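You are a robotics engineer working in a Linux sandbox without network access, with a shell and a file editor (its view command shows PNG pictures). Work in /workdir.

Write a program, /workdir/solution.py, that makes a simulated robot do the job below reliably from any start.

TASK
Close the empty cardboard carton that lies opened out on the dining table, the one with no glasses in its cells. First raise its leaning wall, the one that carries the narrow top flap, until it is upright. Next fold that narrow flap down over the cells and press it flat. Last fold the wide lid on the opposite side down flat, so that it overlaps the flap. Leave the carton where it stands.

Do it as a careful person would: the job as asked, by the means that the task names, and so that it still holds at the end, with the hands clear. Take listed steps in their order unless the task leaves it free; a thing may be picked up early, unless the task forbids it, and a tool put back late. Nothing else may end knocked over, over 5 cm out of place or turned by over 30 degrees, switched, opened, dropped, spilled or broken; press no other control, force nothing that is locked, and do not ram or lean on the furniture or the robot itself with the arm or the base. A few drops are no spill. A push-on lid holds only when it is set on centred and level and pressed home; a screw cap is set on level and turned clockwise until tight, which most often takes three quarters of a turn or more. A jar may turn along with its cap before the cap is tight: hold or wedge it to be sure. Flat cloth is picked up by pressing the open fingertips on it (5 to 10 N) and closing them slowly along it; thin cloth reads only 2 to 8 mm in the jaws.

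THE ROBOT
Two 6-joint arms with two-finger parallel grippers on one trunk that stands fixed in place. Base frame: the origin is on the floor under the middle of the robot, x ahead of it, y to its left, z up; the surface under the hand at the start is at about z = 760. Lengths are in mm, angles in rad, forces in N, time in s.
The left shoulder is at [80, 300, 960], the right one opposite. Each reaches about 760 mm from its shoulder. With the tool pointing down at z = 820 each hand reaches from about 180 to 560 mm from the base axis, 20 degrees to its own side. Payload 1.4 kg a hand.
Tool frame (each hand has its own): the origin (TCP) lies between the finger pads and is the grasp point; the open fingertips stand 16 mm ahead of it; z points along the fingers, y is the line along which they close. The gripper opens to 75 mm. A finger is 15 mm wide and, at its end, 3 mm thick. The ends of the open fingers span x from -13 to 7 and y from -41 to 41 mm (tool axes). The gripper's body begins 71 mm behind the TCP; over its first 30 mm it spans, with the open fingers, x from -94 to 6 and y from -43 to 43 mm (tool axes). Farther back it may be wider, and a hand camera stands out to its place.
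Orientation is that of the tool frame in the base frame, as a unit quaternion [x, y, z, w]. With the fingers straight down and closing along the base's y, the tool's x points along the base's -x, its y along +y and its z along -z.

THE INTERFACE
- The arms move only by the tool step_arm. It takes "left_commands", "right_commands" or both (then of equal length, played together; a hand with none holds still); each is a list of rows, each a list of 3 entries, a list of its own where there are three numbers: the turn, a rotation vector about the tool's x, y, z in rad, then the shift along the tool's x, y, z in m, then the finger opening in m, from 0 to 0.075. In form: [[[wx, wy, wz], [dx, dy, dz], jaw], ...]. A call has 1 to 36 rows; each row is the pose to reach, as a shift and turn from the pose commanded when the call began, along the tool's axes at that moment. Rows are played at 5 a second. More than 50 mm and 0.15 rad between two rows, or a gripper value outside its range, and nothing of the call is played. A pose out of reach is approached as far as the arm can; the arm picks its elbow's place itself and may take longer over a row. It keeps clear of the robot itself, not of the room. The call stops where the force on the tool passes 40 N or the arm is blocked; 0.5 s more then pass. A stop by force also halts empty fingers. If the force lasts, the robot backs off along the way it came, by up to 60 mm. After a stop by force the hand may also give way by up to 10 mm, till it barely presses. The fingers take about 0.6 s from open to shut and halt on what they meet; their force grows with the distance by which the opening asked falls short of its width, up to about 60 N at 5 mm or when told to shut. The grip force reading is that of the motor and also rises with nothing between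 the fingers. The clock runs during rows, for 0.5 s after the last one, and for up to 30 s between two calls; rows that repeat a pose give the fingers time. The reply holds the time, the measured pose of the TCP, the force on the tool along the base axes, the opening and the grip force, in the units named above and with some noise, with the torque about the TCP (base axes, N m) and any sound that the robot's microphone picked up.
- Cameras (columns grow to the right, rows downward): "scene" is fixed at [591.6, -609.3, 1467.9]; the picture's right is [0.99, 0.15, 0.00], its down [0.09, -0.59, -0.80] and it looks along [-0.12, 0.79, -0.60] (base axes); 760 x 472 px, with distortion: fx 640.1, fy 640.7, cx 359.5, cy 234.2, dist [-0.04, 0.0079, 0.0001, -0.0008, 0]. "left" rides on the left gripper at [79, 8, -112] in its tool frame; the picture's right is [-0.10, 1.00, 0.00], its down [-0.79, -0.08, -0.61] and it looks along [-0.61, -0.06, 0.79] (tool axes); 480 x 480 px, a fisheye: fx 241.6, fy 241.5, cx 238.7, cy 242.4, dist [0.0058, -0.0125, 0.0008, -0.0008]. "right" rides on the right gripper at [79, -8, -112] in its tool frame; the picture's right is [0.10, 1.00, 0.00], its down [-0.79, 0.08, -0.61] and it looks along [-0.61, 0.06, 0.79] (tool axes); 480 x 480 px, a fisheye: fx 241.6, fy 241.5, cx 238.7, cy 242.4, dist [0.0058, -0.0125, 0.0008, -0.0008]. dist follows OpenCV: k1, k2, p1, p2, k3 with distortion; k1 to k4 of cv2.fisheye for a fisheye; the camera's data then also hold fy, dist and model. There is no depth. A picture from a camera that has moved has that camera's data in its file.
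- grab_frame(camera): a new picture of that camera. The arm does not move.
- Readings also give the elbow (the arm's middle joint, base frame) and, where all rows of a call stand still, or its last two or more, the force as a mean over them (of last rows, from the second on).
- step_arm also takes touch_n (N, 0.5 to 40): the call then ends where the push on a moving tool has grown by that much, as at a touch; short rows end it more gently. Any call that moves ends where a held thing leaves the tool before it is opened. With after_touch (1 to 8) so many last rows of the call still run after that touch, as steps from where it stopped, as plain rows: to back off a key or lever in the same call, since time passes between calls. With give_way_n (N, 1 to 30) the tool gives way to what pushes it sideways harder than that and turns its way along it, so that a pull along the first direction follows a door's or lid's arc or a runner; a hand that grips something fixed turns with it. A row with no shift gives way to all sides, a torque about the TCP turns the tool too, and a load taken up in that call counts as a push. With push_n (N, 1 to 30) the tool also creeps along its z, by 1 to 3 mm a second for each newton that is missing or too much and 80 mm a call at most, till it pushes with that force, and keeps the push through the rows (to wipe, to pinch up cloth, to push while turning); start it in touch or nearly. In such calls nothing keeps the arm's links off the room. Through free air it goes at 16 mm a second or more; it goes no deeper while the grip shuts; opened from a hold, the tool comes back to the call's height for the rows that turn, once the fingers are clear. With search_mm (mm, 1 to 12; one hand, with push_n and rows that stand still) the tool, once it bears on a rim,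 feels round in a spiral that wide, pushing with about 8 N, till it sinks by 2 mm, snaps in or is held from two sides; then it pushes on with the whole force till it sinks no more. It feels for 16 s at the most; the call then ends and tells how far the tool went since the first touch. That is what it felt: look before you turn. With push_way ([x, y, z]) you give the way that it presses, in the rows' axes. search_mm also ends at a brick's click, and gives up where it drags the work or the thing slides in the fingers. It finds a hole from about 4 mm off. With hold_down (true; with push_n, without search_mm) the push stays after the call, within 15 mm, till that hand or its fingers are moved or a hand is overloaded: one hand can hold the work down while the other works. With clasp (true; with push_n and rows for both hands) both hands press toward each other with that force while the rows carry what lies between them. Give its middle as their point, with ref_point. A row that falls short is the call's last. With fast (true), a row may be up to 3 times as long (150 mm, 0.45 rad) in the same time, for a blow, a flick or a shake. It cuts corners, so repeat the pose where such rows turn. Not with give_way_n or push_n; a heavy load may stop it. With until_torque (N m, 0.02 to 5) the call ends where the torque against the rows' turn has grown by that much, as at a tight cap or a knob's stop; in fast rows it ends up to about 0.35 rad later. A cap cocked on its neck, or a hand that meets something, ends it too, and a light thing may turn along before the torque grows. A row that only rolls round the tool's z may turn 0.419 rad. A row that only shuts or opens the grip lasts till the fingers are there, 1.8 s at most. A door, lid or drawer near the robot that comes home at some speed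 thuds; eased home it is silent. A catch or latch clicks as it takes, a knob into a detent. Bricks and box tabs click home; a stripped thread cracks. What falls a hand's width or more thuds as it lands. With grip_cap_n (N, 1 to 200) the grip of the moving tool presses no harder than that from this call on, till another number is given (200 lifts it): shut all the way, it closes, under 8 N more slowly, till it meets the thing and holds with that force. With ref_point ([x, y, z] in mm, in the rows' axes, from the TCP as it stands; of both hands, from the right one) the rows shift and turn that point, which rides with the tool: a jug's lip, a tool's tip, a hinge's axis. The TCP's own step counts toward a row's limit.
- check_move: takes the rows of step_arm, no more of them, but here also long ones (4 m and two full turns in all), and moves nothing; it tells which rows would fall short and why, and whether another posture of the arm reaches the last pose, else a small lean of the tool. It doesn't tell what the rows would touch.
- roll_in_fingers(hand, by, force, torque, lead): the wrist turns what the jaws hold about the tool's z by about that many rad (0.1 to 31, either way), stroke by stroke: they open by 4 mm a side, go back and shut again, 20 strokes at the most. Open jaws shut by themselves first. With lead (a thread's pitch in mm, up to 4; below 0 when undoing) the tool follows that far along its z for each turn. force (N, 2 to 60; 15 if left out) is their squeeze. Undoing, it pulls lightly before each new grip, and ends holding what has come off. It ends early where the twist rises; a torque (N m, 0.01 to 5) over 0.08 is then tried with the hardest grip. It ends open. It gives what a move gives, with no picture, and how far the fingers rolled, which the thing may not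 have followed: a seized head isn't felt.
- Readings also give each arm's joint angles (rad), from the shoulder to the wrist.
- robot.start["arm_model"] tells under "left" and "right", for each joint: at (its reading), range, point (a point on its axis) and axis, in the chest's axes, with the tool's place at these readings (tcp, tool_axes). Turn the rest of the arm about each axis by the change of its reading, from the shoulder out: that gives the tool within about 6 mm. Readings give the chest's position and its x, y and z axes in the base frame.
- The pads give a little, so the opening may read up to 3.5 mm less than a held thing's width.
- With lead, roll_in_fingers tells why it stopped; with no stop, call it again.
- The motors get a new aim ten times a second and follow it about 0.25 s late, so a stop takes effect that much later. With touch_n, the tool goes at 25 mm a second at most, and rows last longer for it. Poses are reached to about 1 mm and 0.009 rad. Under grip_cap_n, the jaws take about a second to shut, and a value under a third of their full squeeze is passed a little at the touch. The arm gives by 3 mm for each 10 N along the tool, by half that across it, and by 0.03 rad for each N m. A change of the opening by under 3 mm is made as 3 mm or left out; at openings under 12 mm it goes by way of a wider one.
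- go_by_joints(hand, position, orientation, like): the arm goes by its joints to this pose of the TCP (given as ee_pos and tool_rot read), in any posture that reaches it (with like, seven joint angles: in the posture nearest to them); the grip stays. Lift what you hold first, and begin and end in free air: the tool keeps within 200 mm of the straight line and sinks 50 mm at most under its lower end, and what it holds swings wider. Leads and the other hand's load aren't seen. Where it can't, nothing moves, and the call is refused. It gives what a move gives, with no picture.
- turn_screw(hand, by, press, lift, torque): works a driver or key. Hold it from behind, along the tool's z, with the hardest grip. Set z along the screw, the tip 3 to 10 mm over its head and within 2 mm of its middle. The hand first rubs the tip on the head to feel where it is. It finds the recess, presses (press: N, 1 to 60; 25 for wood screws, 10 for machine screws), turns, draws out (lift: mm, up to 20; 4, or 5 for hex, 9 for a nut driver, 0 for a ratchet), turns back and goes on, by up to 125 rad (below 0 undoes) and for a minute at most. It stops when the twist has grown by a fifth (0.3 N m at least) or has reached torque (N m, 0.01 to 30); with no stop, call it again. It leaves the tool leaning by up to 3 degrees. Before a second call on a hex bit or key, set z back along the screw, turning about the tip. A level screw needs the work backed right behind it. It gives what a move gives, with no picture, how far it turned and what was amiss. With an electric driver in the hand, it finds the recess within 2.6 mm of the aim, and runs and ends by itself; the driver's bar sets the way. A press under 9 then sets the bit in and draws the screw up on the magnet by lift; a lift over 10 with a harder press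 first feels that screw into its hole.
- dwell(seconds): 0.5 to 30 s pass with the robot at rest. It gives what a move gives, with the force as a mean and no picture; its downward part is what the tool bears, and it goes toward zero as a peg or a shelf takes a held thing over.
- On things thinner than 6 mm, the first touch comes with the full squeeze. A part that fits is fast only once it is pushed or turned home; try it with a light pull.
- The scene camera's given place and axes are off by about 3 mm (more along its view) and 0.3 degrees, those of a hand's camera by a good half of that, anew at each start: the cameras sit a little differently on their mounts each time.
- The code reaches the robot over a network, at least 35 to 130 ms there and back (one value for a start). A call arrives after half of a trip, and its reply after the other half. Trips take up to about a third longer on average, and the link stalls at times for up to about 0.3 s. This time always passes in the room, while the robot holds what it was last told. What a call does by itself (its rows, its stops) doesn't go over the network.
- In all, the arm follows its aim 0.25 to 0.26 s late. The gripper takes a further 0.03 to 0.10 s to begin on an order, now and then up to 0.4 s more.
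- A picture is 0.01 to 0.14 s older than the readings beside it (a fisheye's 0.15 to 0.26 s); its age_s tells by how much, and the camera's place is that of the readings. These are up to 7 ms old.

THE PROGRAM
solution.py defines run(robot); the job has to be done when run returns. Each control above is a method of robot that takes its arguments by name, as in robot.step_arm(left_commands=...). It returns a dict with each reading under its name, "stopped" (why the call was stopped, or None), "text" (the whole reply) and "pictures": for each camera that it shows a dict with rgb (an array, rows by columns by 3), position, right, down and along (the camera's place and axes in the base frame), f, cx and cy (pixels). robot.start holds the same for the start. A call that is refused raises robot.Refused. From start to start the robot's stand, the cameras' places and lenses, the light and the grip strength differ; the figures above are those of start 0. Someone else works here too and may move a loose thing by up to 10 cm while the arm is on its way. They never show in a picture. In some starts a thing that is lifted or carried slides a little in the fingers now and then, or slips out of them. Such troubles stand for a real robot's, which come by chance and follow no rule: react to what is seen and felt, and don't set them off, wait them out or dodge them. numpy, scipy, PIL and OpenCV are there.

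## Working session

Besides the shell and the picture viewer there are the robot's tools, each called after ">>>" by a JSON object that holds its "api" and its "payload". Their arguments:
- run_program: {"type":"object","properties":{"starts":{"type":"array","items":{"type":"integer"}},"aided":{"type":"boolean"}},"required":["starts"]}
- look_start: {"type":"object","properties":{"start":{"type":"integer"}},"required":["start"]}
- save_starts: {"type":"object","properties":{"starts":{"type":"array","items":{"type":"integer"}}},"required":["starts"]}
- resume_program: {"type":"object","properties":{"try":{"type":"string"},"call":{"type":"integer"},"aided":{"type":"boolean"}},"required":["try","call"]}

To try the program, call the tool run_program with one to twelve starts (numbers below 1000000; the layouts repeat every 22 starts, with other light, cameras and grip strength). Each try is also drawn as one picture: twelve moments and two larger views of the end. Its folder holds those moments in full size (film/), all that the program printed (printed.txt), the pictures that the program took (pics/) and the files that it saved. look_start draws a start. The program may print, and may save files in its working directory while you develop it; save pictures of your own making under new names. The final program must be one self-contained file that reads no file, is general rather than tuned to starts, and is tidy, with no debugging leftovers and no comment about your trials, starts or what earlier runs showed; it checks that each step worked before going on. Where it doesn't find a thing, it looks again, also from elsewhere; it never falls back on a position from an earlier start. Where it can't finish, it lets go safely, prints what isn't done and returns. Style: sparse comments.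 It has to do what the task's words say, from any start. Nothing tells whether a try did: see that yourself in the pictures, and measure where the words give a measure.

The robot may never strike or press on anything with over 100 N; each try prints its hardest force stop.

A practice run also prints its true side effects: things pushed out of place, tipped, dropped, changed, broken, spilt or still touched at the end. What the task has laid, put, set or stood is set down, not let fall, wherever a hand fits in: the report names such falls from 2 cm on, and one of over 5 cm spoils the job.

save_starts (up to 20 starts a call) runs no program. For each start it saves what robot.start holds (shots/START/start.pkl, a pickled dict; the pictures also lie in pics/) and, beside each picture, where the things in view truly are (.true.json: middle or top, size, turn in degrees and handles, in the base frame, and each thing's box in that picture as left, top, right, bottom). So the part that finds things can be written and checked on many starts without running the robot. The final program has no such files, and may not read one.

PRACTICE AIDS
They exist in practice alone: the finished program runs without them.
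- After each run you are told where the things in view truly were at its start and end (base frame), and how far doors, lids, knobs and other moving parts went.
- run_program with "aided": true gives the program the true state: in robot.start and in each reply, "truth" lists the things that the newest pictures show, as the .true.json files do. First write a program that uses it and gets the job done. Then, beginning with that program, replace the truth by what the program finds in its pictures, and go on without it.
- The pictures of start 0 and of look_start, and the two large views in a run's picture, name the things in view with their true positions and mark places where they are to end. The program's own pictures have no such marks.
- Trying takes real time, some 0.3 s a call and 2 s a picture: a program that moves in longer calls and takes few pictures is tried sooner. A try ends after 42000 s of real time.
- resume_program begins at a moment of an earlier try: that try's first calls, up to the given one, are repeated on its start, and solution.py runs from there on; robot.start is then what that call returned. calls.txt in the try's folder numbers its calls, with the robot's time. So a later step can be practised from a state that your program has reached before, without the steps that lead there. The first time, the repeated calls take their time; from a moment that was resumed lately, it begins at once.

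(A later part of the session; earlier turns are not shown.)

```bash
cd /workdir; python3 -c "
import cv2,numpy as np,json
ims=[]
for s in [0,1,7,12,13,14]:
    im=cv2.imread(f'shots/{s}/pics/000_scene.png')
    b=np.array([t['box'] for t in json.load(open(f'shots/{s}/pics/000_scene.true.json'))['things'] if t['name'].startswith('shelf carton') and 'box' in t])
    cx=(b[:,0].min()+b[:,2].max())//2; cy=(b[:,1].min()+b[:,3].max())//2
    cy=min(cy,im.shape[0]-130)
    c=im[cy-130:cy+130,cx-160:cx+160]
    ims.append(cv2.resize(np.clip(c*1.4,0,255).astype('uint8'),None,fx=2.5,fy=2.5,interpolation=cv2.INTER_CUBIC))
cv2.imwrite('v/z.png',np.vstack([np.hstack(ims[i*2:i*2+2]) for i in range(3)]))
"
```

```text
(no output)
```

View /workdir/v/z.png

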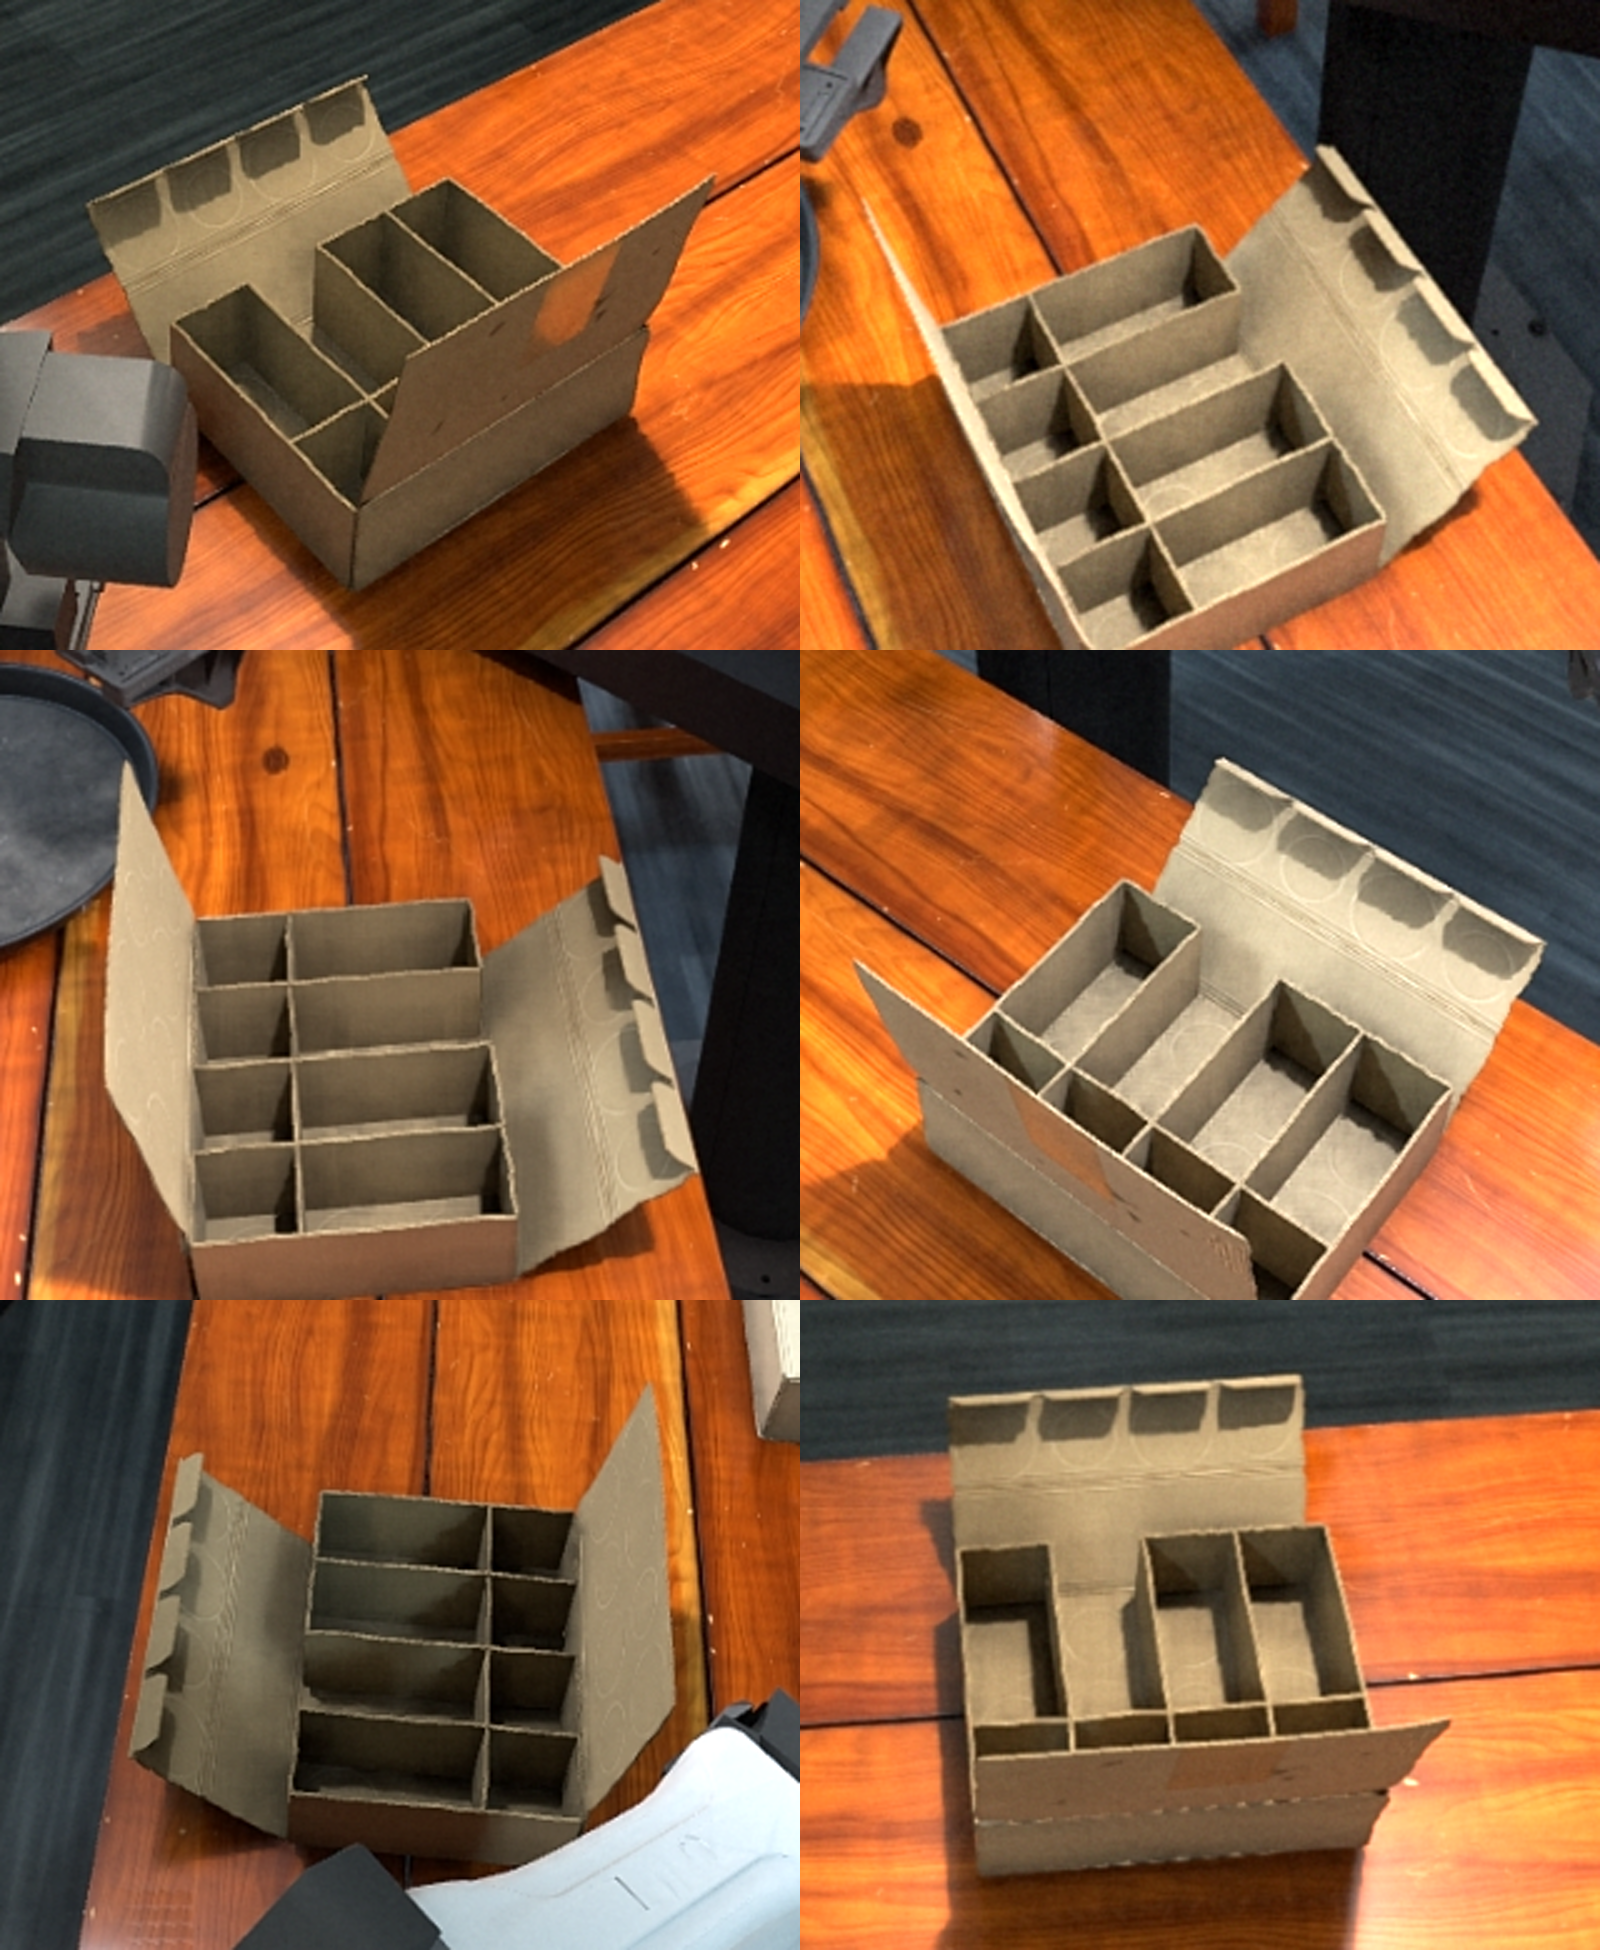

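```bash
mkdir -p /workdir/dev; cd /workdir; cat > dev/lib.py <<'EOF'
import numpy as np, cv2, json, pickle
from scipy.spatial.transform import Rotation as Rot
def unit(v):
    v=np.asarray(v,float); return v/np.linalg.norm(v)
def rotv(w):
    return cv2.Rodrigues(np.asarray(w,float))[0]
def logr(R):
    return Rot.from_matrix(R).as_rotvec()
def project(pic,P):
    P=np.asarray(P,float)
    d=P-np.asarray(pic['position'])
    x,y,z=d@np.asarray(pic['right']),d@np.asarray(pic['down']),d@np.asarray(pic['along'])
    k=list(pic.get('dist',[0]*5))
    if pic.get('model')=='fisheye':
        r=np.hypot(x,y)+1e-9; t=np.arctan2(r,z); t2=t*t
        s=t*(1+t2*(k[0]+t2*(k[1]+t2*(k[2]+t2*k[3]))))/r
        a,b=x*s,y*s
    else:
        x,y=x/z,y/z; r2=x*x+y*y; s=1+r2*(k[0]+r2*(k[1]+r2*k[4]))
        a=x*s+2*k[2]*x*y+k[3]*(r2+2*x*x); b=y*s+k[2]*(r2+2*y*y)+2*k[3]*x*y
    return np.stack([pic['cx']+pic['f']*a,pic['cy']+pic.get('fy',pic['f'])*b],-1)
class Arm:
    def __init__(s,start,side):
        m=start['arm_model'][side]; idx=[0,1,3,4,5,6]
        C=np.array(start['chest axes']).T; c=np.array(start['chest position'])
        s.at=np.array(m['at'])[idx]; s.rng=np.array(m['range'])[idx]
        s.pt=np.array(m['point'])[idx]@C.T+c; s.ax=np.array([unit(a) for a in np.array(m['axis'])[idx]])@C.T
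        s.tcp=C@np.array(m['tcp'])+c; s.R=Rot.from_matrix(C@np.array(m['tool_axes']).T).as_matrix()
    def fk(s,q):
        R=np.eye(3); t=np.zeros(3); P=[];A=[]
        for i in range(6):
            P.append(R@s.pt[i]+t); A.append(R@s.ax[i])
            Ri=rotv(s.ax[i]*(q[i]-s.at[i]))
            t=t+R@(s.pt[i]-Ri@s.pt[i]); R=R@Ri
        return R@s.tcp+t,R@s.R,np.array(P),np.array(A)
    def ik(s,p,R,q0=None,n=60):
        q=(s.at if q0 is None else q0).copy()
        for _ in range(n):
            pp,RR,P,A=s.fk(q)
            e=np.r_[p-pp,200*cv2.Rodrigues(R@RR.T)[0].ravel()]
            if np.linalg.norm(e)<0.2: break
            J=np.vstack([np.cross(A,pp-P).T,200*A.T])
            dq=np.linalg.solve(J.T@J+100*np.eye(6),J.T@e)
            dq*=min(1,0.4/np.abs(dq).max())
            q=np.clip(q+dq,s.rng[:,0],s.rng[:,1])
        return q,np.linalg.norm(e)
    def margin(s,q):
        return np.minimum(q-s.rng[:,0],s.rng[:,1]-q)
def load(s):
    return pickle.load(open(f'/workdir/shots/{s}/start.pkl','rb'))
def truth(s):
    T={}
    for c in ['scene','left','right']:
        for t in json.load(open(f'/workdir/shots/{s}/pics/000_{c}.true.json'))['things']: T[t['name']]=t
    return T
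EOF
cat > dev/grip.py <<'EOF'
from lib import *
ims=[]
for s,side in [(0,'left'),(14,'left'),(8,'right'),(13,'left'),(12,'right'),(12,'left')]:
    d=load(s); pic=d['pictures']['scene']
    R=Rot.from_quat(d[side+'_tool_rot']).as_matrix(); p=np.array(d[side+'_ee_pos'])
    im=np.clip((pic['rgb'][...,::-1]/255.)**0.55*255,0,255).astype('uint8')
    c=project(pic,p+R@[0,0,-120]).astype(int); S=2.5
    M=np.array([[S,0,300-S*c[0]],[0,S,320-S*c[1]]])
    o=cv2.warpAffine(im,M,(600,640),flags=cv2.INTER_CUBIC)
    def box(x,y,z,col):
        V=np.array([[a,b,c] for a in x for b in y for c in z]); U=project(pic,p+V@R.T)*S+M[:,2]
        for i in range(8):
            for j in range(i):
                if bin(i^j).count('1')==1: cv2.line(o,tuple(U[i].astype(int)),tuple(U[j].astype(int)),col,1)
    box((-94,6),(-43,43),(-101,-71),(0,255,0)); box((-13,7),(-41,41),(15,16),(0,0,255)); box((69,99),(-20,20),(-135,-105),(255,255,0))
    ims.append(o)
cv2.imwrite('../v/z.png',np.vstack([np.hstack(ims[:3]),np.hstack(ims[3:])]))
EOF
cd dev; python3 grip.py
```

```text
(no output)
```

View /workdir/v/z.png

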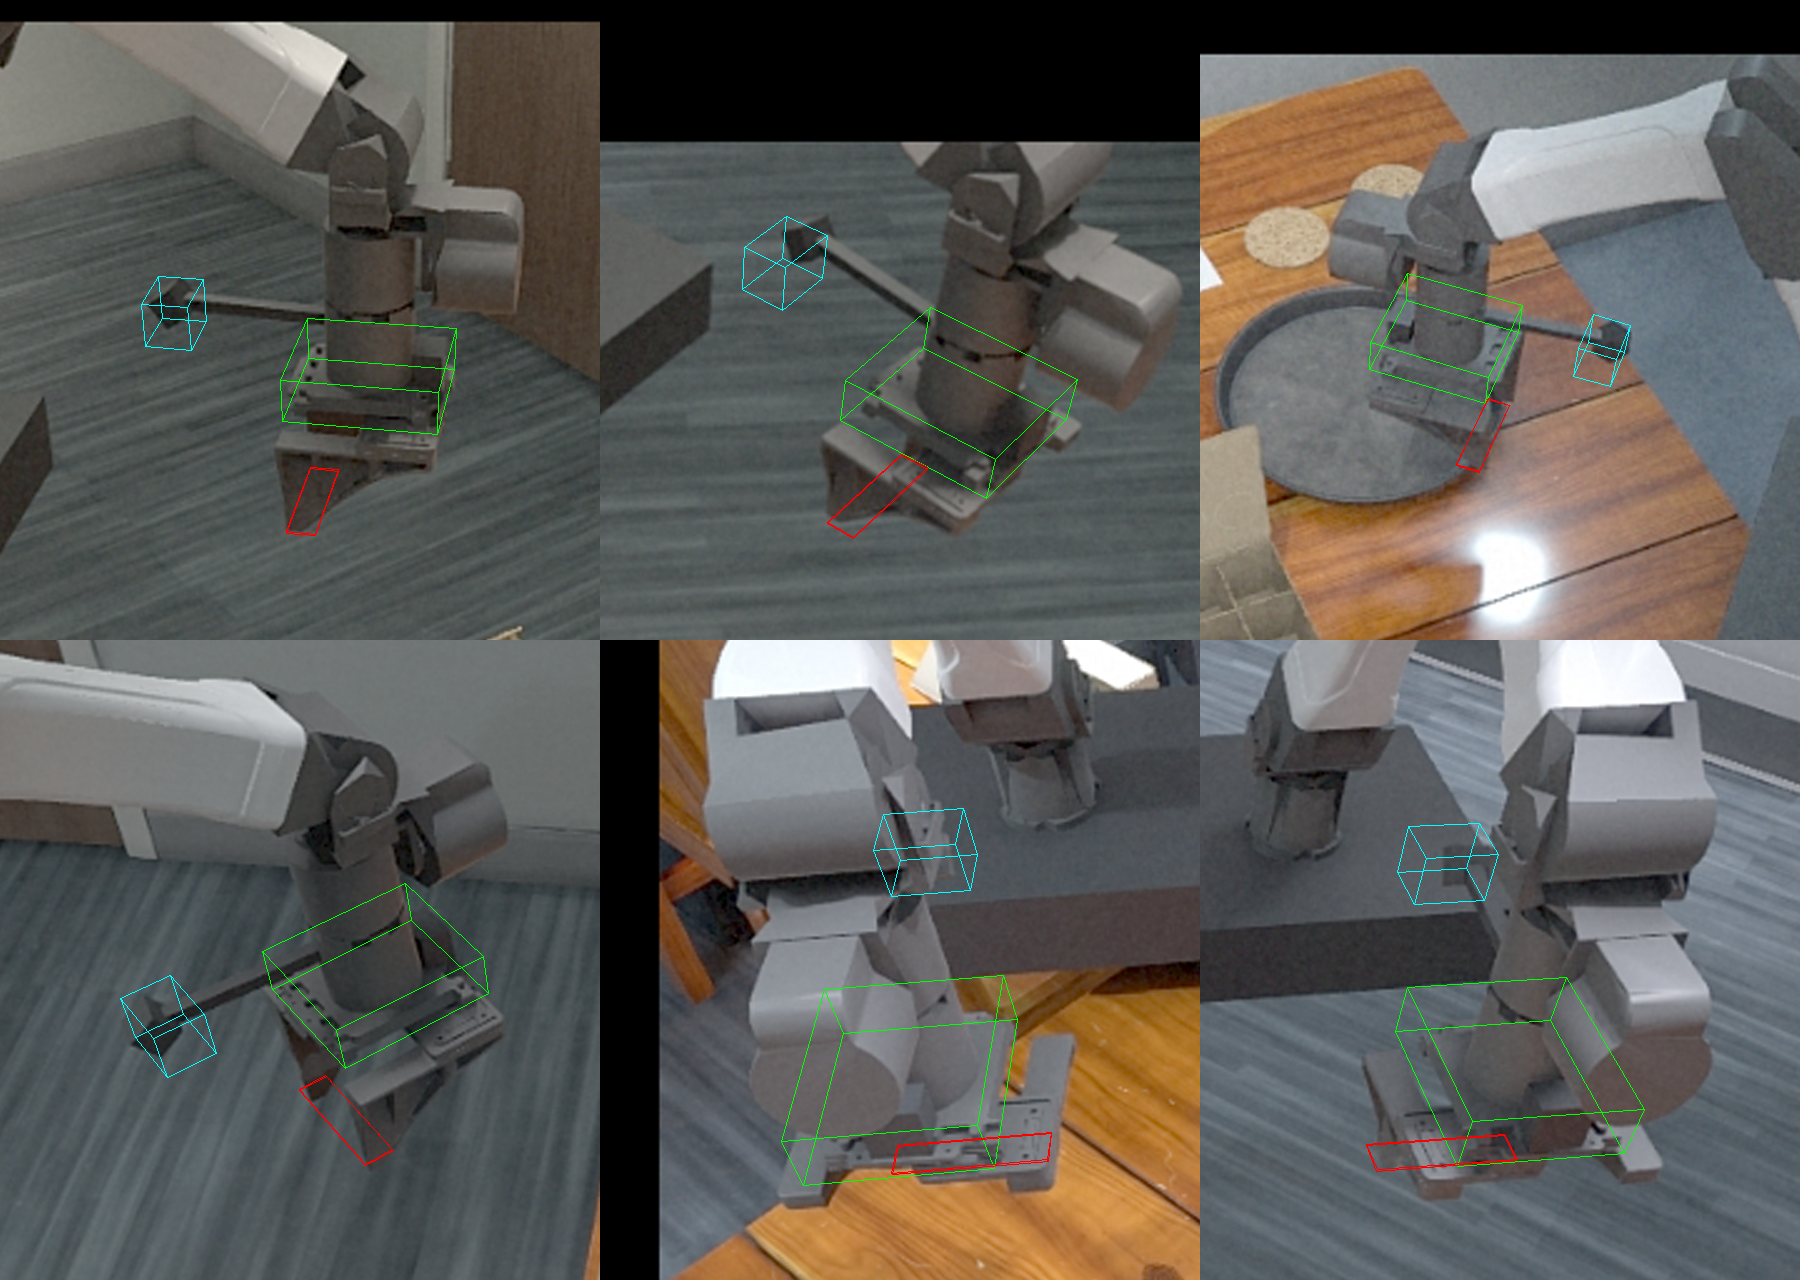

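```bash
cd /workdir/dev; cat >> lib.py <<'EOF'
def cframe(c,yaw):
    a=np.radians(yaw); return np.array([c[0],c[1],760.]),np.array([[np.cos(a),-np.sin(a),0],[np.sin(a),np.cos(a),0],[0,0,1]])
def tool(az,dip,roll):
    az,dip,roll=np.radians([az,dip,roll])
    z=np.array([np.cos(az)*np.cos(dip),np.sin(az)*np.cos(dip),-np.sin(dip)]); y=np.array([-np.sin(az),np.cos(az),0])
    return np.c_[np.cross(y,z),y,z]@rotv([0,0,roll])
EOF
cat > reach.py <<'EOF'
from lib import *
d=load(0); L=Arm(d,'left'); Rr=Arm(d,'right')
np.set_printoptions(precision=2,suppress=True)
for c in [(594,14),(523,-57)]:
    o,C=cframe(c,-135)
    for name,arm,pt,az in [('wall',L,(0,-122,41),-45),('wall2',L,(0,-84,55),-45),('flap',L,(0,-84,110),-45),('flap2',L,(0,-45,70),-45),('lidL',L,(0,-20,72),-45),('lid',Rr,(50,105,160),25),('lid',Rr,(0,105,160),25),('lid2',Rr,(0,-20,72),30),('hold',Rr,(100,0,66),30),('hold',Rr,(26,30,2),30)]:
        out=[]
        for dip in [0,10,20,30,45,60,75,90]:
            R=tool(az,dip,0); p=o+C@pt-16*R[:,2]
            q,e=arm.ik(p,R); out.append(f'{dip}:'+(f'{arm.margin(q).min():.2f}({arm.margin(q).argmin()})' if e<1 else '  --   '))
        print(c,name,' '.join(out))
EOF
python3 reach.py
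```

```text
(594, 14) wall 0:  --    10:0.12(3) 20:0.51(3) 30:0.84(2) 45:1.09(2) 60:1.19(3) 75:0.72(3) 90:  --   
(594, 14) wall2 0:  --    10:0.27(3) 20:0.64(3) 30:1.00(2) 45:1.25(4) 60:1.06(3) 75:0.50(3) 90:  --   
(594, 14) flap 0:0.06(3) 10:0.45(3) 20:0.83(3) 30:1.05(2) 45:1.25(4) 60:0.88(3) 75:0.25(3) 90:  --   
(594, 14) flap2 0:0.06(3) 10:0.41(3) 20:0.77(3) 30:1.13(3) 45:1.27(4) 60:0.89(3) 75:  --    90:  --   
(594, 14) lidL 0:0.14(3) 10:0.48(3) 20:0.83(3) 30:1.19(3) 45:1.25(1) 60:0.76(3) 75:  --    90:  --   
(594, 14) lid 0:0.41(3) 10:0.75(3) 20:1.11(3) 30:1.43(4) 45:1.04(3) 60:  --    75:  --    90:  --   
(594, 14) lid 0:0.54(3) 10:0.87(3) 20:1.22(3) 30:1.21(2) 45:0.40(2) 60:  --    75:  --    90:  --   
(594, 14) lid2 0:0.20(3) 10:0.51(3) 20:0.85(3) 30:1.20(3) 45:1.16(1) 60:  --    75:  --    90:  --   
(594, 14) hold 0:  --    10:0.22(3) 20:0.59(3) 30:0.94(2) 45:1.23(2) 60:1.08(3) 75:0.50(3) 90:  --   
(594, 14) hold 0:0.04(3) 10:0.32(3) 20:0.64(3) 30:0.99(3) 45:1.08(1) 60:0.78(2) 75:  --    90:  --   
(523, -57) wall 0:  --    10:  --    20:0.35(3) 30:0.67(2) 45:0.92(2) 60:1.24(2) 75:0.82(3) 90:0.29(3)
(523, -57) wall2 0:  --    10:0.13(3) 20:0.51(3) 30:0.84(2) 45:1.11(2) 60:1.16(3) 75:0.65(3) 90:  --   
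(523, -57) flap 0:  --    10:0.33(3) 20:0.72(3) 30:0.88(2) 45:1.19(2) 60:0.98(3) 75:0.45(3) 90:  --   
(523, -57) flap2 0:  --    10:0.29(3) 20:0.66(3) 30:1.02(3) 45:1.33(2) 60:1.01(3) 75:0.33(3) 90:  --   
(523, -57) lidL 0:0.04(3) 10:0.37(3) 20:0.73(3) 30:1.08(3) 45:1.35(1) 60:0.91(3) 75:  --    90:  --   
(523, -57) lid 0:0.20(3) 10:0.59(3) 20:0.87(2) 30:1.05(2) 45:1.25(3) 60:0.75(3) 75:  --    90:  --   
(523, -57) lid 0:0.30(3) 10:0.66(3) 20:1.02(3) 30:1.26(2) 45:1.17(3) 60:0.58(3) 75:  --    90:  --   
(523, -57) lid2 0:  --    10:0.22(3) 20:0.59(3) 30:0.91(2) 45:1.20(2) 60:1.08(3) 75:0.52(3) 90:  --   
(523, -57) hold 0:  --    10:  --    20:0.36(3) 30:0.52(2) 45:0.78(2) 60:1.10(2) 75:0.84(3) 90:0.39(3)
(523, -57) hold 0:  --    10:  --    20:0.34(3) 30:0.71(3) 45:1.11(2) 60:1.26(1) 75:0.78(3) 90:  --   
```

```bash
cd /workdir/dev; cat > mot.py <<'EOF'
from lib import *
np.set_printoptions(precision=1,suppress=True,linewidth=200)
class Bot:
    def __init__(s,robot):
        s.r=robot; s.last=robot.start; s.jaw={h:min(0.075,max(0,robot.start[h+'_finger_gap']/1000)) for h in('left','right')}
        for h in s.jaw:
            if s.jaw[h]<0.004: s.jaw[h]=0
    def pose(s,h):
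        return np.array(s.last[h+'_ee_pos'],float),Rot.from_quat(s.last[h+'_tool_rot']).as_matrix()
    def dense(s,h,way,step,turn):
        p0,R0=s.pose(h); out=[]
        for p,R in way:
            w=logr(R0.T@R); n=int(max(1,np.ceil(np.linalg.norm(p-p0)/step),np.ceil(np.linalg.norm(w)/turn)))
            out+=[(p0+(p-p0)*k/n,R0@rotv(w*k/n)) for k in range(1,n+1)]
            p0,R0=p,R
        return out
    def go(s,step=30,turn=0.12,hold=0,label='',left=None,right=None,**kw):
        P={h:s.dense(h,w,step,turn) for h,w in(('left',left),('right',right)) if w is not None}
        n=max(len(v) for v in P.values())+hold
        for h in P: P[h]+= [P[h][-1]]*(n-len(P[h]))
        for i in range(0,n,36):
            a={}
            for h in P:
                p0,R0=s.pose(h)
                a[h+'_commands']=[[logr(R0.T@R).tolist(),(R0.T@(p-p0)/1000).tolist(),s.jaw[h]] for p,R in P[h][i:i+36]]
            s.last=s.r.step_arm(**a,**kw)
            if s.last['stopped']: break
        s.show(label,{h:P[h][-1] for h in P})
        return s.last
    def show(s,label,goal={}):
        l=s.last; t=f"{label} t={l['clock']} stop={l['stopped']}"
        for h in goal:
            t+=f" {h[0]} err={s.pose(h)[0]-goal[h][0]} F={l[h+'_wrist_force']}"
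        print(t,state(l))
def state(l):
    T=l.get('truth')
    if not T: return ''
    if isinstance(T,dict): T=T['things']
    T={t['name']:t for t in T}
    c=T.get('shelf carton',{})
    return f"| {c.get('centre')} {c.get('yaw')} tilt {c.get('tilt')} "+' '.join(f"{k[:5]}={T['shelf carton '+k]['now']}" for k in['front wall','top flap','slotted tuck','lid','back wall'] if 'shelf carton '+k in T)
def carton(l):
    T=l.get('truth')
    if isinstance(T,dict): T=T['things']
    c={t['name']:t for t in T}['shelf carton']
    return cframe(c['centre'],c['yaw'])
EOF
cat > ../solution.py <<'EOF'
import sys; sys.path.insert(0,'/workdir/dev')
from mot import *
def run(robot):
    b=Bot(robot); o,C=carton(robot.start); azv=np.degrees(np.arctan2(C[1,1],C[0,1]))
    b.jaw={'left':0,'right':0}
    R=tool(azv,22,-90)
    def tip(P,R): return (o+C@np.array(P,float)-16*R[:,2],R)
    r=b.go(left=[tip((0,-230,110),R)],right=[(np.array([380,-150,900.]),tool(60,30,0))],label='pre')
    print(r['text'],r.keys(),r['pictures'].keys())
    b.go(left=[tip((0,-170,40),R)],label='low')
    def wall(a,r=55,off=3):
        a=np.radians(a); return (0,-82-r*np.sin(a)-off*np.cos(a),2+r*np.cos(a)-off*np.sin(a))
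    b.go(left=[tip(wall(52),R)],step=10,hold=3,label='near')
    for a in [40,30,20,10,5,0,-2]:
        b.go(left=[tip(wall(a),R)],step=4,hold=3,label=f'wall {a}')
    b.go(left=[tip(wall(50),R)],step=6,hold=3,label='back')
    b.last=robot.dwell(seconds=5); b.last=robot.grab_frame(camera='scene'); print(state(b.last))
EOF
```

```text
(no output)
```

>>> {"api": "run_program", "payload": {"starts": [1], "aided": true}}

```text
start 1: the program ran to its end; ended at 28 s after 13 calls; force stops 0; side effects: none; picture: runs/003_start1/film.png
truly, at the start (base frame, mm): shelf carton front wall middle [449.0, 18.0, 785.0], turned to 45.2 degrees (shut 0.0, open 90.0); shelf carton top flap middle [419.0, 47.0, 827.0], turned to 90.0 degrees (shut 0.0, open 100.0); shelf carton lid middle [589.0, -122.0, 892.0], turned to 100.0 degrees (shut 0.0, open 100.0); round tray middle [516.0, -417.0, 772.0], turned -135.0 degrees; shelf carton slotted tuck middle [411.0, 56.0, 853.0], turned to 0.0 degrees (shut 0.0, open 80.0); shelf carton back wall middle [581.0, -114.0, 796.0], turned to 0.0 degrees (shut 0.0, open 90.0); shelf carton middle [523.0, -57.0, 793.0], turned -135.0 degrees; coaster middle [672.0, -601.0, 763.0], turned -135.0 degrees; index card middle [778.0, -495.0, 760.0], turned -131.0 degrees
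truly, at the end (base frame, mm): shelf carton front wall middle [474.0, -8.0, 786.0], turned to 43.8 degrees (shut 0.0, open 90.0); shelf carton top flap middle [445.0, 21.0, 829.0], turned to 90.2 degrees (shut 0.0, open 100.0); shelf carton lid middle [613.0, -148.0, 892.0], turned to 100.1 degrees (shut 0.0, open 100.0); shelf carton slotted tuck middle [437.0, 29.0, 855.0], turned to 0.0 degrees (shut 0.0, open 80.0); shelf carton middle [548.0, -83.0, 793.0], turned -135.0 degrees; shelf carton back wall middle [605.0, -141.0, 796.0], turned to 0.1 degrees (shut 0.0, open 90.0); round tray middle [516.0, -417.0, 772.0], turned -135.0 degrees
truly, parts that move: shelf carton front wall turns from 0 (shut) to 90 (open) degrees: 45.2 at the start, 43.8 to 45.2 on the way, 43.8 at the end; shelf carton top flap turns from 0 (shut) to 100 (open) degrees: 90 at the start, 90 to 90.2 on the way, 90.2 at the end; shelf carton lid turns from 0 (shut) to 100 (open) degrees: 100 at the start, 100 to 100.1 on the way, 100.1 at the end; shelf carton slotted tuck turns from 0 (shut) to 80 (open) degrees: 0 at the start, 0 to 0 on the way, 0 at the end; shelf carton back wall turns from 0 (shut) to 90 (open) degrees: 0 at the start, 0 to 0.1 on the way, 0.1 at the end
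r_force: 44.8
right_joint angles: [0.166, -0.042, 0.0, 2.503, -0.15, 0.846, -0.539]
right_elbow: [68.9, -298.9, 1224.0]
left joints allow a turn about the tool's z of: [3.491, -0.698]
right joints allow a turn about the tool's z of: [2.618, -1.571]
chest position: [-0.1, -0.0, 959.9]
chest axes: [[1.0, 0.0, 0.0], [0.0, 1.0, 0.0], [0.0, 0.0, 1.0]] dict_keys(['stopped', 'text', 'clock', 'left_ee_pos', 'left_tool_rot', 'left_wrist_force', 'left_ft_torque', 'left_finger_gap', 'left_finger_force', 'left_joint angles', 'left_elbow', 'right_ee_pos', 'right_tool_rot', 'right_wrist_force', 'right_ft_torque', 'right_finger_gap', 'right_finger_force', 'right_joint angles', 'right_elbow', "left joints allow a turn about the tool's z of", "right joints allow a turn about the tool's z of", 'chest position', 'chest axes', 'truth', 'pictures']) dict_keys([])
low t=4.8 stop=None l err=[-3.6  1.8 -3.4] F=[0.1, 1.1, 4.0] | [523.0, -57.0, 793.0] -135.0 tilt 0 front=45.2 top f=90.0 slott=0.0 lid=100.0 back =0.0
near t=7.0 stop=None l err=[ 1.7 -2.   3.2] F=[-1.4, 1.9, 2.0] | [523.0, -57.0, 793.0] -135.0 tilt 0 front=45.2 top f=90.0 slott=0.0 lid=100.0 back =0.0
wall 40 t=8.6 stop=None l err=[-2.7  2.  -9.5] F=[-1.3, 1.1, -2.3] | [523.0, -57.0, 793.0] -135.0 tilt 0 front=45.2 top f=90.0 slott=0.0 lid=100.0 back =0.0
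wall 30 t=10.7 stop=None l err=[-0.7  0.  -3.6] F=[-0.1, 0.6, -3.3] | [529.0, -62.0, 796.0] -135.0 tilt 2 front=45.0 top f=90.0 slott=0.0 lid=100.0 back =0.0
wall 20 t=12.8 stop=None l err=[-0.2  0.9  1.4] F=[-0.6, 0.5, -0.5] | [534.0, -68.0, 800.0] -135.0 tilt 5 front=44.9 top f=90.1 slott=0.0 lid=100.0 back =0.0
wall 10 t=14.5 stop=None l err=[ 0.2 -0.8  2.1] F=[-0.9, 2.1, -2.3] | [542.0, -76.0, 801.0] -135.0 tilt 6 front=44.9 top f=90.1 slott=0.0 lid=100.0 back =0.0
wall 5 t=16.1 stop=None l err=[0.2 0.2 2. ] F=[0.1, 0.6, -1.2] | [544.0, -78.0, 802.0] -135.0 tilt 6 front=44.8 top f=90.1 slott=0.0 lid=100.1 back =0.1
wall 0 t=17.7 stop=None l err=[ 0.9 -0.7  4.4] F=[-0.5, 1.8, 1.9] | [549.0, -83.0, 803.0] -136.0 tilt 7 front=44.7 top f=90.1 slott=0.0 lid=100.1 back =0.1
wall -2 t=19.4 stop=None l err=[ 0.3 -0.   1.6] F=[-2.9, 1.6, 1.8] | [550.0, -84.0, 801.0] -136.0 tilt 6 front=44.6 top f=90.1 slott=0.0 lid=100.1 back =0.1
back t=22.3 stop=None l err=[ 3.5 -3.1  1.3] F=[0.6, -0.3, 3.3] | [548.0, -83.0, 793.0] -135.0 tilt 0 front=43.8 top f=90.2 slott=0.0 lid=100.1 back =0.1
| [548.0, -83.0, 793.0] -135.0 tilt 0 front=43.8 top f=90.2 slott=0.0 lid=100.1 back =0.1
```

```bash
cd /workdir; ls runs/003_start1 runs/003_start1/*/ ; head -30 runs/003_start1/printed.txt | cut -c1-300; cat runs/003_start1/calls.txt | cut -c1-200
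```

```text
runs/003_start1:
calls.txt
film
film.png
pics
printed.txt
solution.py

runs/003_start1/film/:
00_0s.png
01_7s.png
02_7s.png
03_13s.png
04_13s.png
05_19s.png
06_19s.png
07_28s.png
08_28s.png
09_28s.png
10_28s.png
11_28s.png

runs/003_start1/pics/:
000_left.json
000_left.png
000_right.json
000_right.png
000_scene.json
000_scene.png
017_scene.json
017_scene.png
pre t=3.4 stop=None l err=[1.5 0.7 3.4] F=[0.6, 0.8, 2.7] r err=[ 2.4 -1.8 -0.6] F=[-2.2, 0.5, -1.9] | [523.0, -57.0, 793.0] -135.0 tilt 0 front=45.2 top f=90.0 slott=0.0 lid=100.0 back =0.0
clock: 3.4
left_ee_pos: [351.4, 116.8, 879.4]
left_tool_rot: [-0.313, 0.766, -0.518, 0.217]
left_wrist_force: [0.6, 0.8, 2.7]
left_ft_torque: [0.02, 0.03, -0.06]
left_finger_gap: 0.0
left_finger_force: 41.0
left_joint angles: [0.197, 0.244, 0.0, 2.868, -1.096, 1.03, 1.321]
left_elbow: [141.8, 283.2, 1216.1]
right_ee_pos: [382.4, -151.8, 899.4]
right_tool_rot: [-0.43, 0.753, 0.248, 0.432]
right_wrist_force: [-2.2, 0.5, -1.9]
right_ft_torque: [-0.03, -0.05, -0.09]
right_finger_gap: 0.0
right_finger_force: 44.8
right_joint angles: [0.166, -0.042, 0.0, 2.503, -0.15, 0.846, -0.539]
right_elbow: [68.9, -298.9, 1224.0]
left joints allow a turn about the tool's z of: [3.491, -0.698]
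right joints allow a turn about the tool's z of: [2.618, -1.571]
chest position: [-0.1, -0.0, 959.9]
chest axes: [[1.0, 0.0, 0.0], [0.0, 1.0, 0.0], [0.0, 0.0, 1.0]] dict_keys(['stopped', 'text', 'clock', 'left_ee_pos', 'left_tool_rot', 'left_wrist_force', 'left_ft_torque', 'left_finger_gap', 'left_finger_force', 'left_joint angles', 'left_elbow', 'right_ee_pos', 'right_tool_rot', 'right_wrist_force
low t=4.8 stop=None l err=[-3.6  1.8 -3.4] F=[0.1, 1.1, 4.0] | [523.0, -57.0, 793.0] -135.0 tilt 0 front=45.2 top f=90.0 slott=0.0 lid=100.0 back =0.0
near t=7.0 stop=None l err=[ 1.7 -2.   3.2] F=[-1.4, 1.9, 2.0] | [523.0, -57.0, 793.0] -135.0 tilt 0 front=45.2 top f=90.0 slott=0.0 lid=100.0 back =0.0
wall 40 t=8.6 stop=None l err=[-2.7  2.  -9.5] F=[-1.3, 1.1, -2.3] | [523.0, -57.0, 793.0] -135.0 tilt 0 front=45.2 top f=90.0 slott=0.0 lid=100.0 back =0.0
wall 30 t=10.7 stop=None l err=[-0.7  0.  -3.6] F=[-0.1, 0.6, -3.3] | [529.0, -62.0, 796.0] -135.0 tilt 2 front=45.0 top f=90.0 slott=0.0 lid=100.0 back =0.0
wall 20 t=12.8 stop=None l err=[-0.2  0.9  1.4] F=[-0.6, 0.5, -0.5] | [534.0, -68.0, 800.0] -135.0 tilt 5 front=44.9 top f=90.1 slott=0.0 lid=100.0 back =0.0
wall 10 t=14.5 stop=None l err=[ 0.2 -0.8  2.1] F=[-0.9, 2.1, -2.3] | [542.0, -76.0, 801.0] -135.0 tilt 6 front=44.9 top f=90.1 slott=0.0 lid=100.0 back =0.0
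wall 5 t=16.1 stop=None l err=[0.2 0.2 2. ] F=[0.1, 0.6, -1.2] | [544.0, -78.0, 802.0] -135.0 tilt 6 front=44.8 top f=90.1 slott=0.0 lid=100.1 back =0.1
wall 0 t=17.7 stop=None l err=[ 0.9 -0.7  4.4] F=[-0.5, 1.8, 1.9] | [549.0, -83.0, 803.0] -136.0 tilt 7 front=44.7 top f=90.1 slott=0.0 lid=100.1 back =0.1
1 3.4 s step_arm
2 4.8 s step_arm
3 7.0 s step_arm
4 8.6 s step_arm
5 10.7 s step_arm
6 12.8 s step_arm
7 14.5 s step_arm
8 16.1 s step_arm
9 17.7 s step_arm
10 19.4 s step_arm
11 22.3 s step_arm
12 27.9 s dwell
13 28.0 s grab_frame
```

View /workdir/runs/003_start1/film.png

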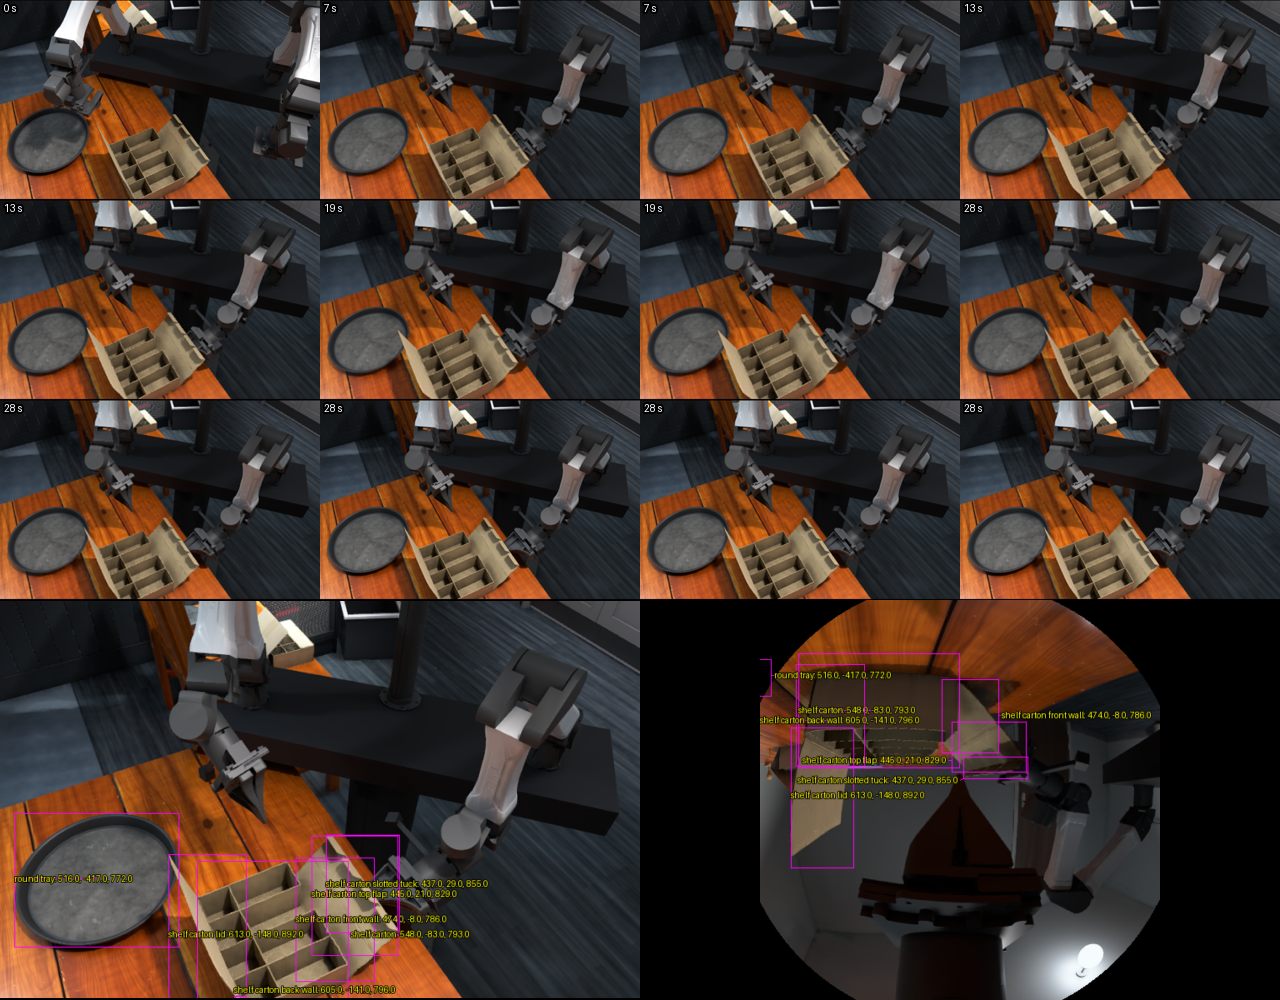

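```bash
cd /workdir/dev; python3 - <<'EOF'
s=open('mot.py').read()
s=s.replace("""    def pose(s,h):""","""        s.cmd={h:s.pose(h) for h in s.jaw}
    def pose(s,h):""")
s=s.replace("p0,R0=s.pose(h); out=[]","p0,R0=s.cmd[h]; out=[]")
s=s.replace("                p0,R0=s.pose(h)\n","                p0,R0=s.cmd[h]\n")
s=s.replace("""            if s.last['stopped']: break
""","""            for h in P: s.cmd[h]=s.pose(h) if s.last['stopped'] or 'push_n' in kw else P[h][i:i+36][-1]
            if s.last['stopped']: break
""")
open('mot.py','w').write(s)
EOF
cat > ../solution.py <<'EOF'
import sys; sys.path.insert(0,'/workdir/dev')
from mot import *
def run(robot):
    b=Bot(robot); o,C=carton(robot.start); azv=np.degrees(np.arctan2(C[1,1],C[0,1]))
    b.jaw={'left':0,'right':0}
    cam=robot.start['pictures']['scene']; out=[]
    p=cam['position']+480*cam['along']
    z=-cam['right']*np.sign(cam['right'][1])
    for k in range(2):
        y=cam['along'] if k==0 else cam['down']
        best=None
        for sg in(1,-1):
            R=np.c_[np.cross(sg*y,z),sg*y,z]; R=Rot.from_matrix(R).as_matrix()
            A=Arm(robot.start,'left'); q,e=A.ik(p,R,n=200); print(k,sg,e,A.margin(q).min())
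            if best is None or e<best[0]: best=(e,R)
        b.go(left=[(p,best[1])],hold=3,label='show')
        r=robot.grab_frame(camera='scene'); out.append((b.pose('left'),r['pictures']['scene']))
    pickle.dump(out,open('/workdir/dev/fing.pkl','wb'))
EOF
```

```text
(no output)
```

>>> {"api": "run_program", "payload": {"starts": [12], "aided": true}}

```text
start 12: the program ran to its end; ended at 6 s after 4 calls; force stops 0; side effects: none; picture: runs/004_start12/film.png
truly, at the start (base frame, mm): shelf carton front wall middle [520.0, 88.0, 785.0], turned to 45.2 degrees (shut 0.0, open 90.0); shelf carton top flap middle [490.0, 118.0, 827.0], turned to 90.0 degrees (shut 0.0, open 100.0); shelf carton lid middle [659.0, -51.0, 892.0], turned to 100.0 degrees (shut 0.0, open 100.0); shelf carton slotted tuck middle [482.0, 126.0, 853.0], turned to 0.0 degrees (shut 0.0, open 80.0); round tray middle [587.0, -346.0, 772.0], turned -135.0 degrees; shelf carton middle [594.0, 14.0, 793.0], turned -135.0 degrees; shelf carton back wall middle [652.0, -43.0, 796.0], turned to 0.0 degrees (shut 0.0, open 90.0); coaster middle [742.0, -530.0, 763.0], turned -135.0 degrees; coaster middle [665.0, -636.0, 763.0], turned -115.0 degrees
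truly, at the end (base frame, mm): shelf carton front wall middle [520.0, 88.0, 785.0], turned to 45.2 degrees (shut 0.0, open 90.0); shelf carton top flap middle [490.0, 118.0, 827.0], turned to 90.0 degrees (shut 0.0, open 100.0); shelf carton lid middle [659.0, -51.0, 892.0], turned to 100.0 degrees (shut 0.0, open 100.0); round tray middle [587.0, -346.0, 772.0], turned -135.0 degrees; shelf carton slotted tuck middle [482.0, 126.0, 853.0], turned to 0.0 degrees (shut 0.0, open 80.0); shelf carton back wall middle [652.0, -43.0, 796.0], turned to 0.0 degrees (shut 0.0, open 90.0); shelf carton middle [594.0, 14.0, 793.0], turned -135.0 degrees; coaster middle [742.0, -530.0, 763.0], turned -135.0 degrees; coaster middle [665.0, -636.0, 763.0], turned -115.0 degrees
truly, parts that move: shelf carton front wall turns from 0 (shut) to 90 (open) degrees: 45.2 at the start, 45.2 to 45.2 on the way, 45.2 at the end; shelf carton top flap turns from 0 (shut) to 100 (open) degrees: 90 at the start, 90 to 90 on the way, 90 at the end; shelf carton lid turns from 0 (shut) to 100 (open) degrees: 100 at the start, 100 to 100 on the way, 100 at the end; shelf carton slotted tuck turns from 0 (shut) to 80 (open) degrees: 0 at the start, 0 to 0 on the way, 0 at the end; shelf carton back wall turns from 0 (shut) to 90 (open) degrees: 0 at the start, 0 to 0 on the way, 0 at the end
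0 1 122.70358934420352 0.0
0 -1 46.103194165999206 4.440892098500626e-16
show t=4.8 stop=None l err=[-34.1  43.8 -30. ] F=[-3.6, 1.1, 0.2] | [594.0, 14.0, 793.0] -135.0 tilt 0 front=45.2 top f=90.0 slott=0.0 lid=100.0 back =0.0
1 1 97.14657278638047 5.551115123125783e-17
1 -1 365.0267220001386 0.0
show t=5.9 stop=None l err=[-37.7  43.1 -31. ] F=[-4.4, 0.5, 0.5] | [594.0, 14.0, 793.0] -135.0 tilt 0 front=45.2 top f=90.0 slott=0.0 lid=100.0 back =0.0
```

```bash
cd /workdir/dev; cat > fing.py <<'EOF'
from lib import *
out=pickle.load(open('fing.pkl','rb')); ims=[]
for k,((p,R),pic) in enumerate(out):
    a=pic['along']@R; print(a)
    ax=0 if abs(a[1])>abs(a[0]) else 1
    S=3
    zz,ww=np.meshgrid(np.arange(-260,30,1/S),np.arange(-120,110,1/S))
    P=np.zeros(zz.shape+(3,)); P[...,2]=zz; P[...,ax]=ww
    U=project(pic,p+P@R.T).astype('float32')
    im=np.clip((pic['rgb'][...,::-1]/255.)**0.5*255,0,255).astype('uint8')
    o=cv2.remap(im,U[...,0],U[...,1],cv2.INTER_CUBIC)
    for z in range(-260,30,20):
        for w in range(-120,110,20):
            cv2.circle(o,((z+260)*S,(w+120)*S),1,(0,255,255) if z and w else (0,0,255),-1)
    cv2.putText(o,'xy'[ax],(10,30),0,1,(0,255,0),2)
    ims.append(o)
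cv2.imwrite('../v/z.png',np.hstack(ims))
EOF
python3 fing.py
```

```text
[ 0.23476802 -0.96794653 -0.08935292]
[ 0.33323785 -0.93826385 -0.09291906]
```

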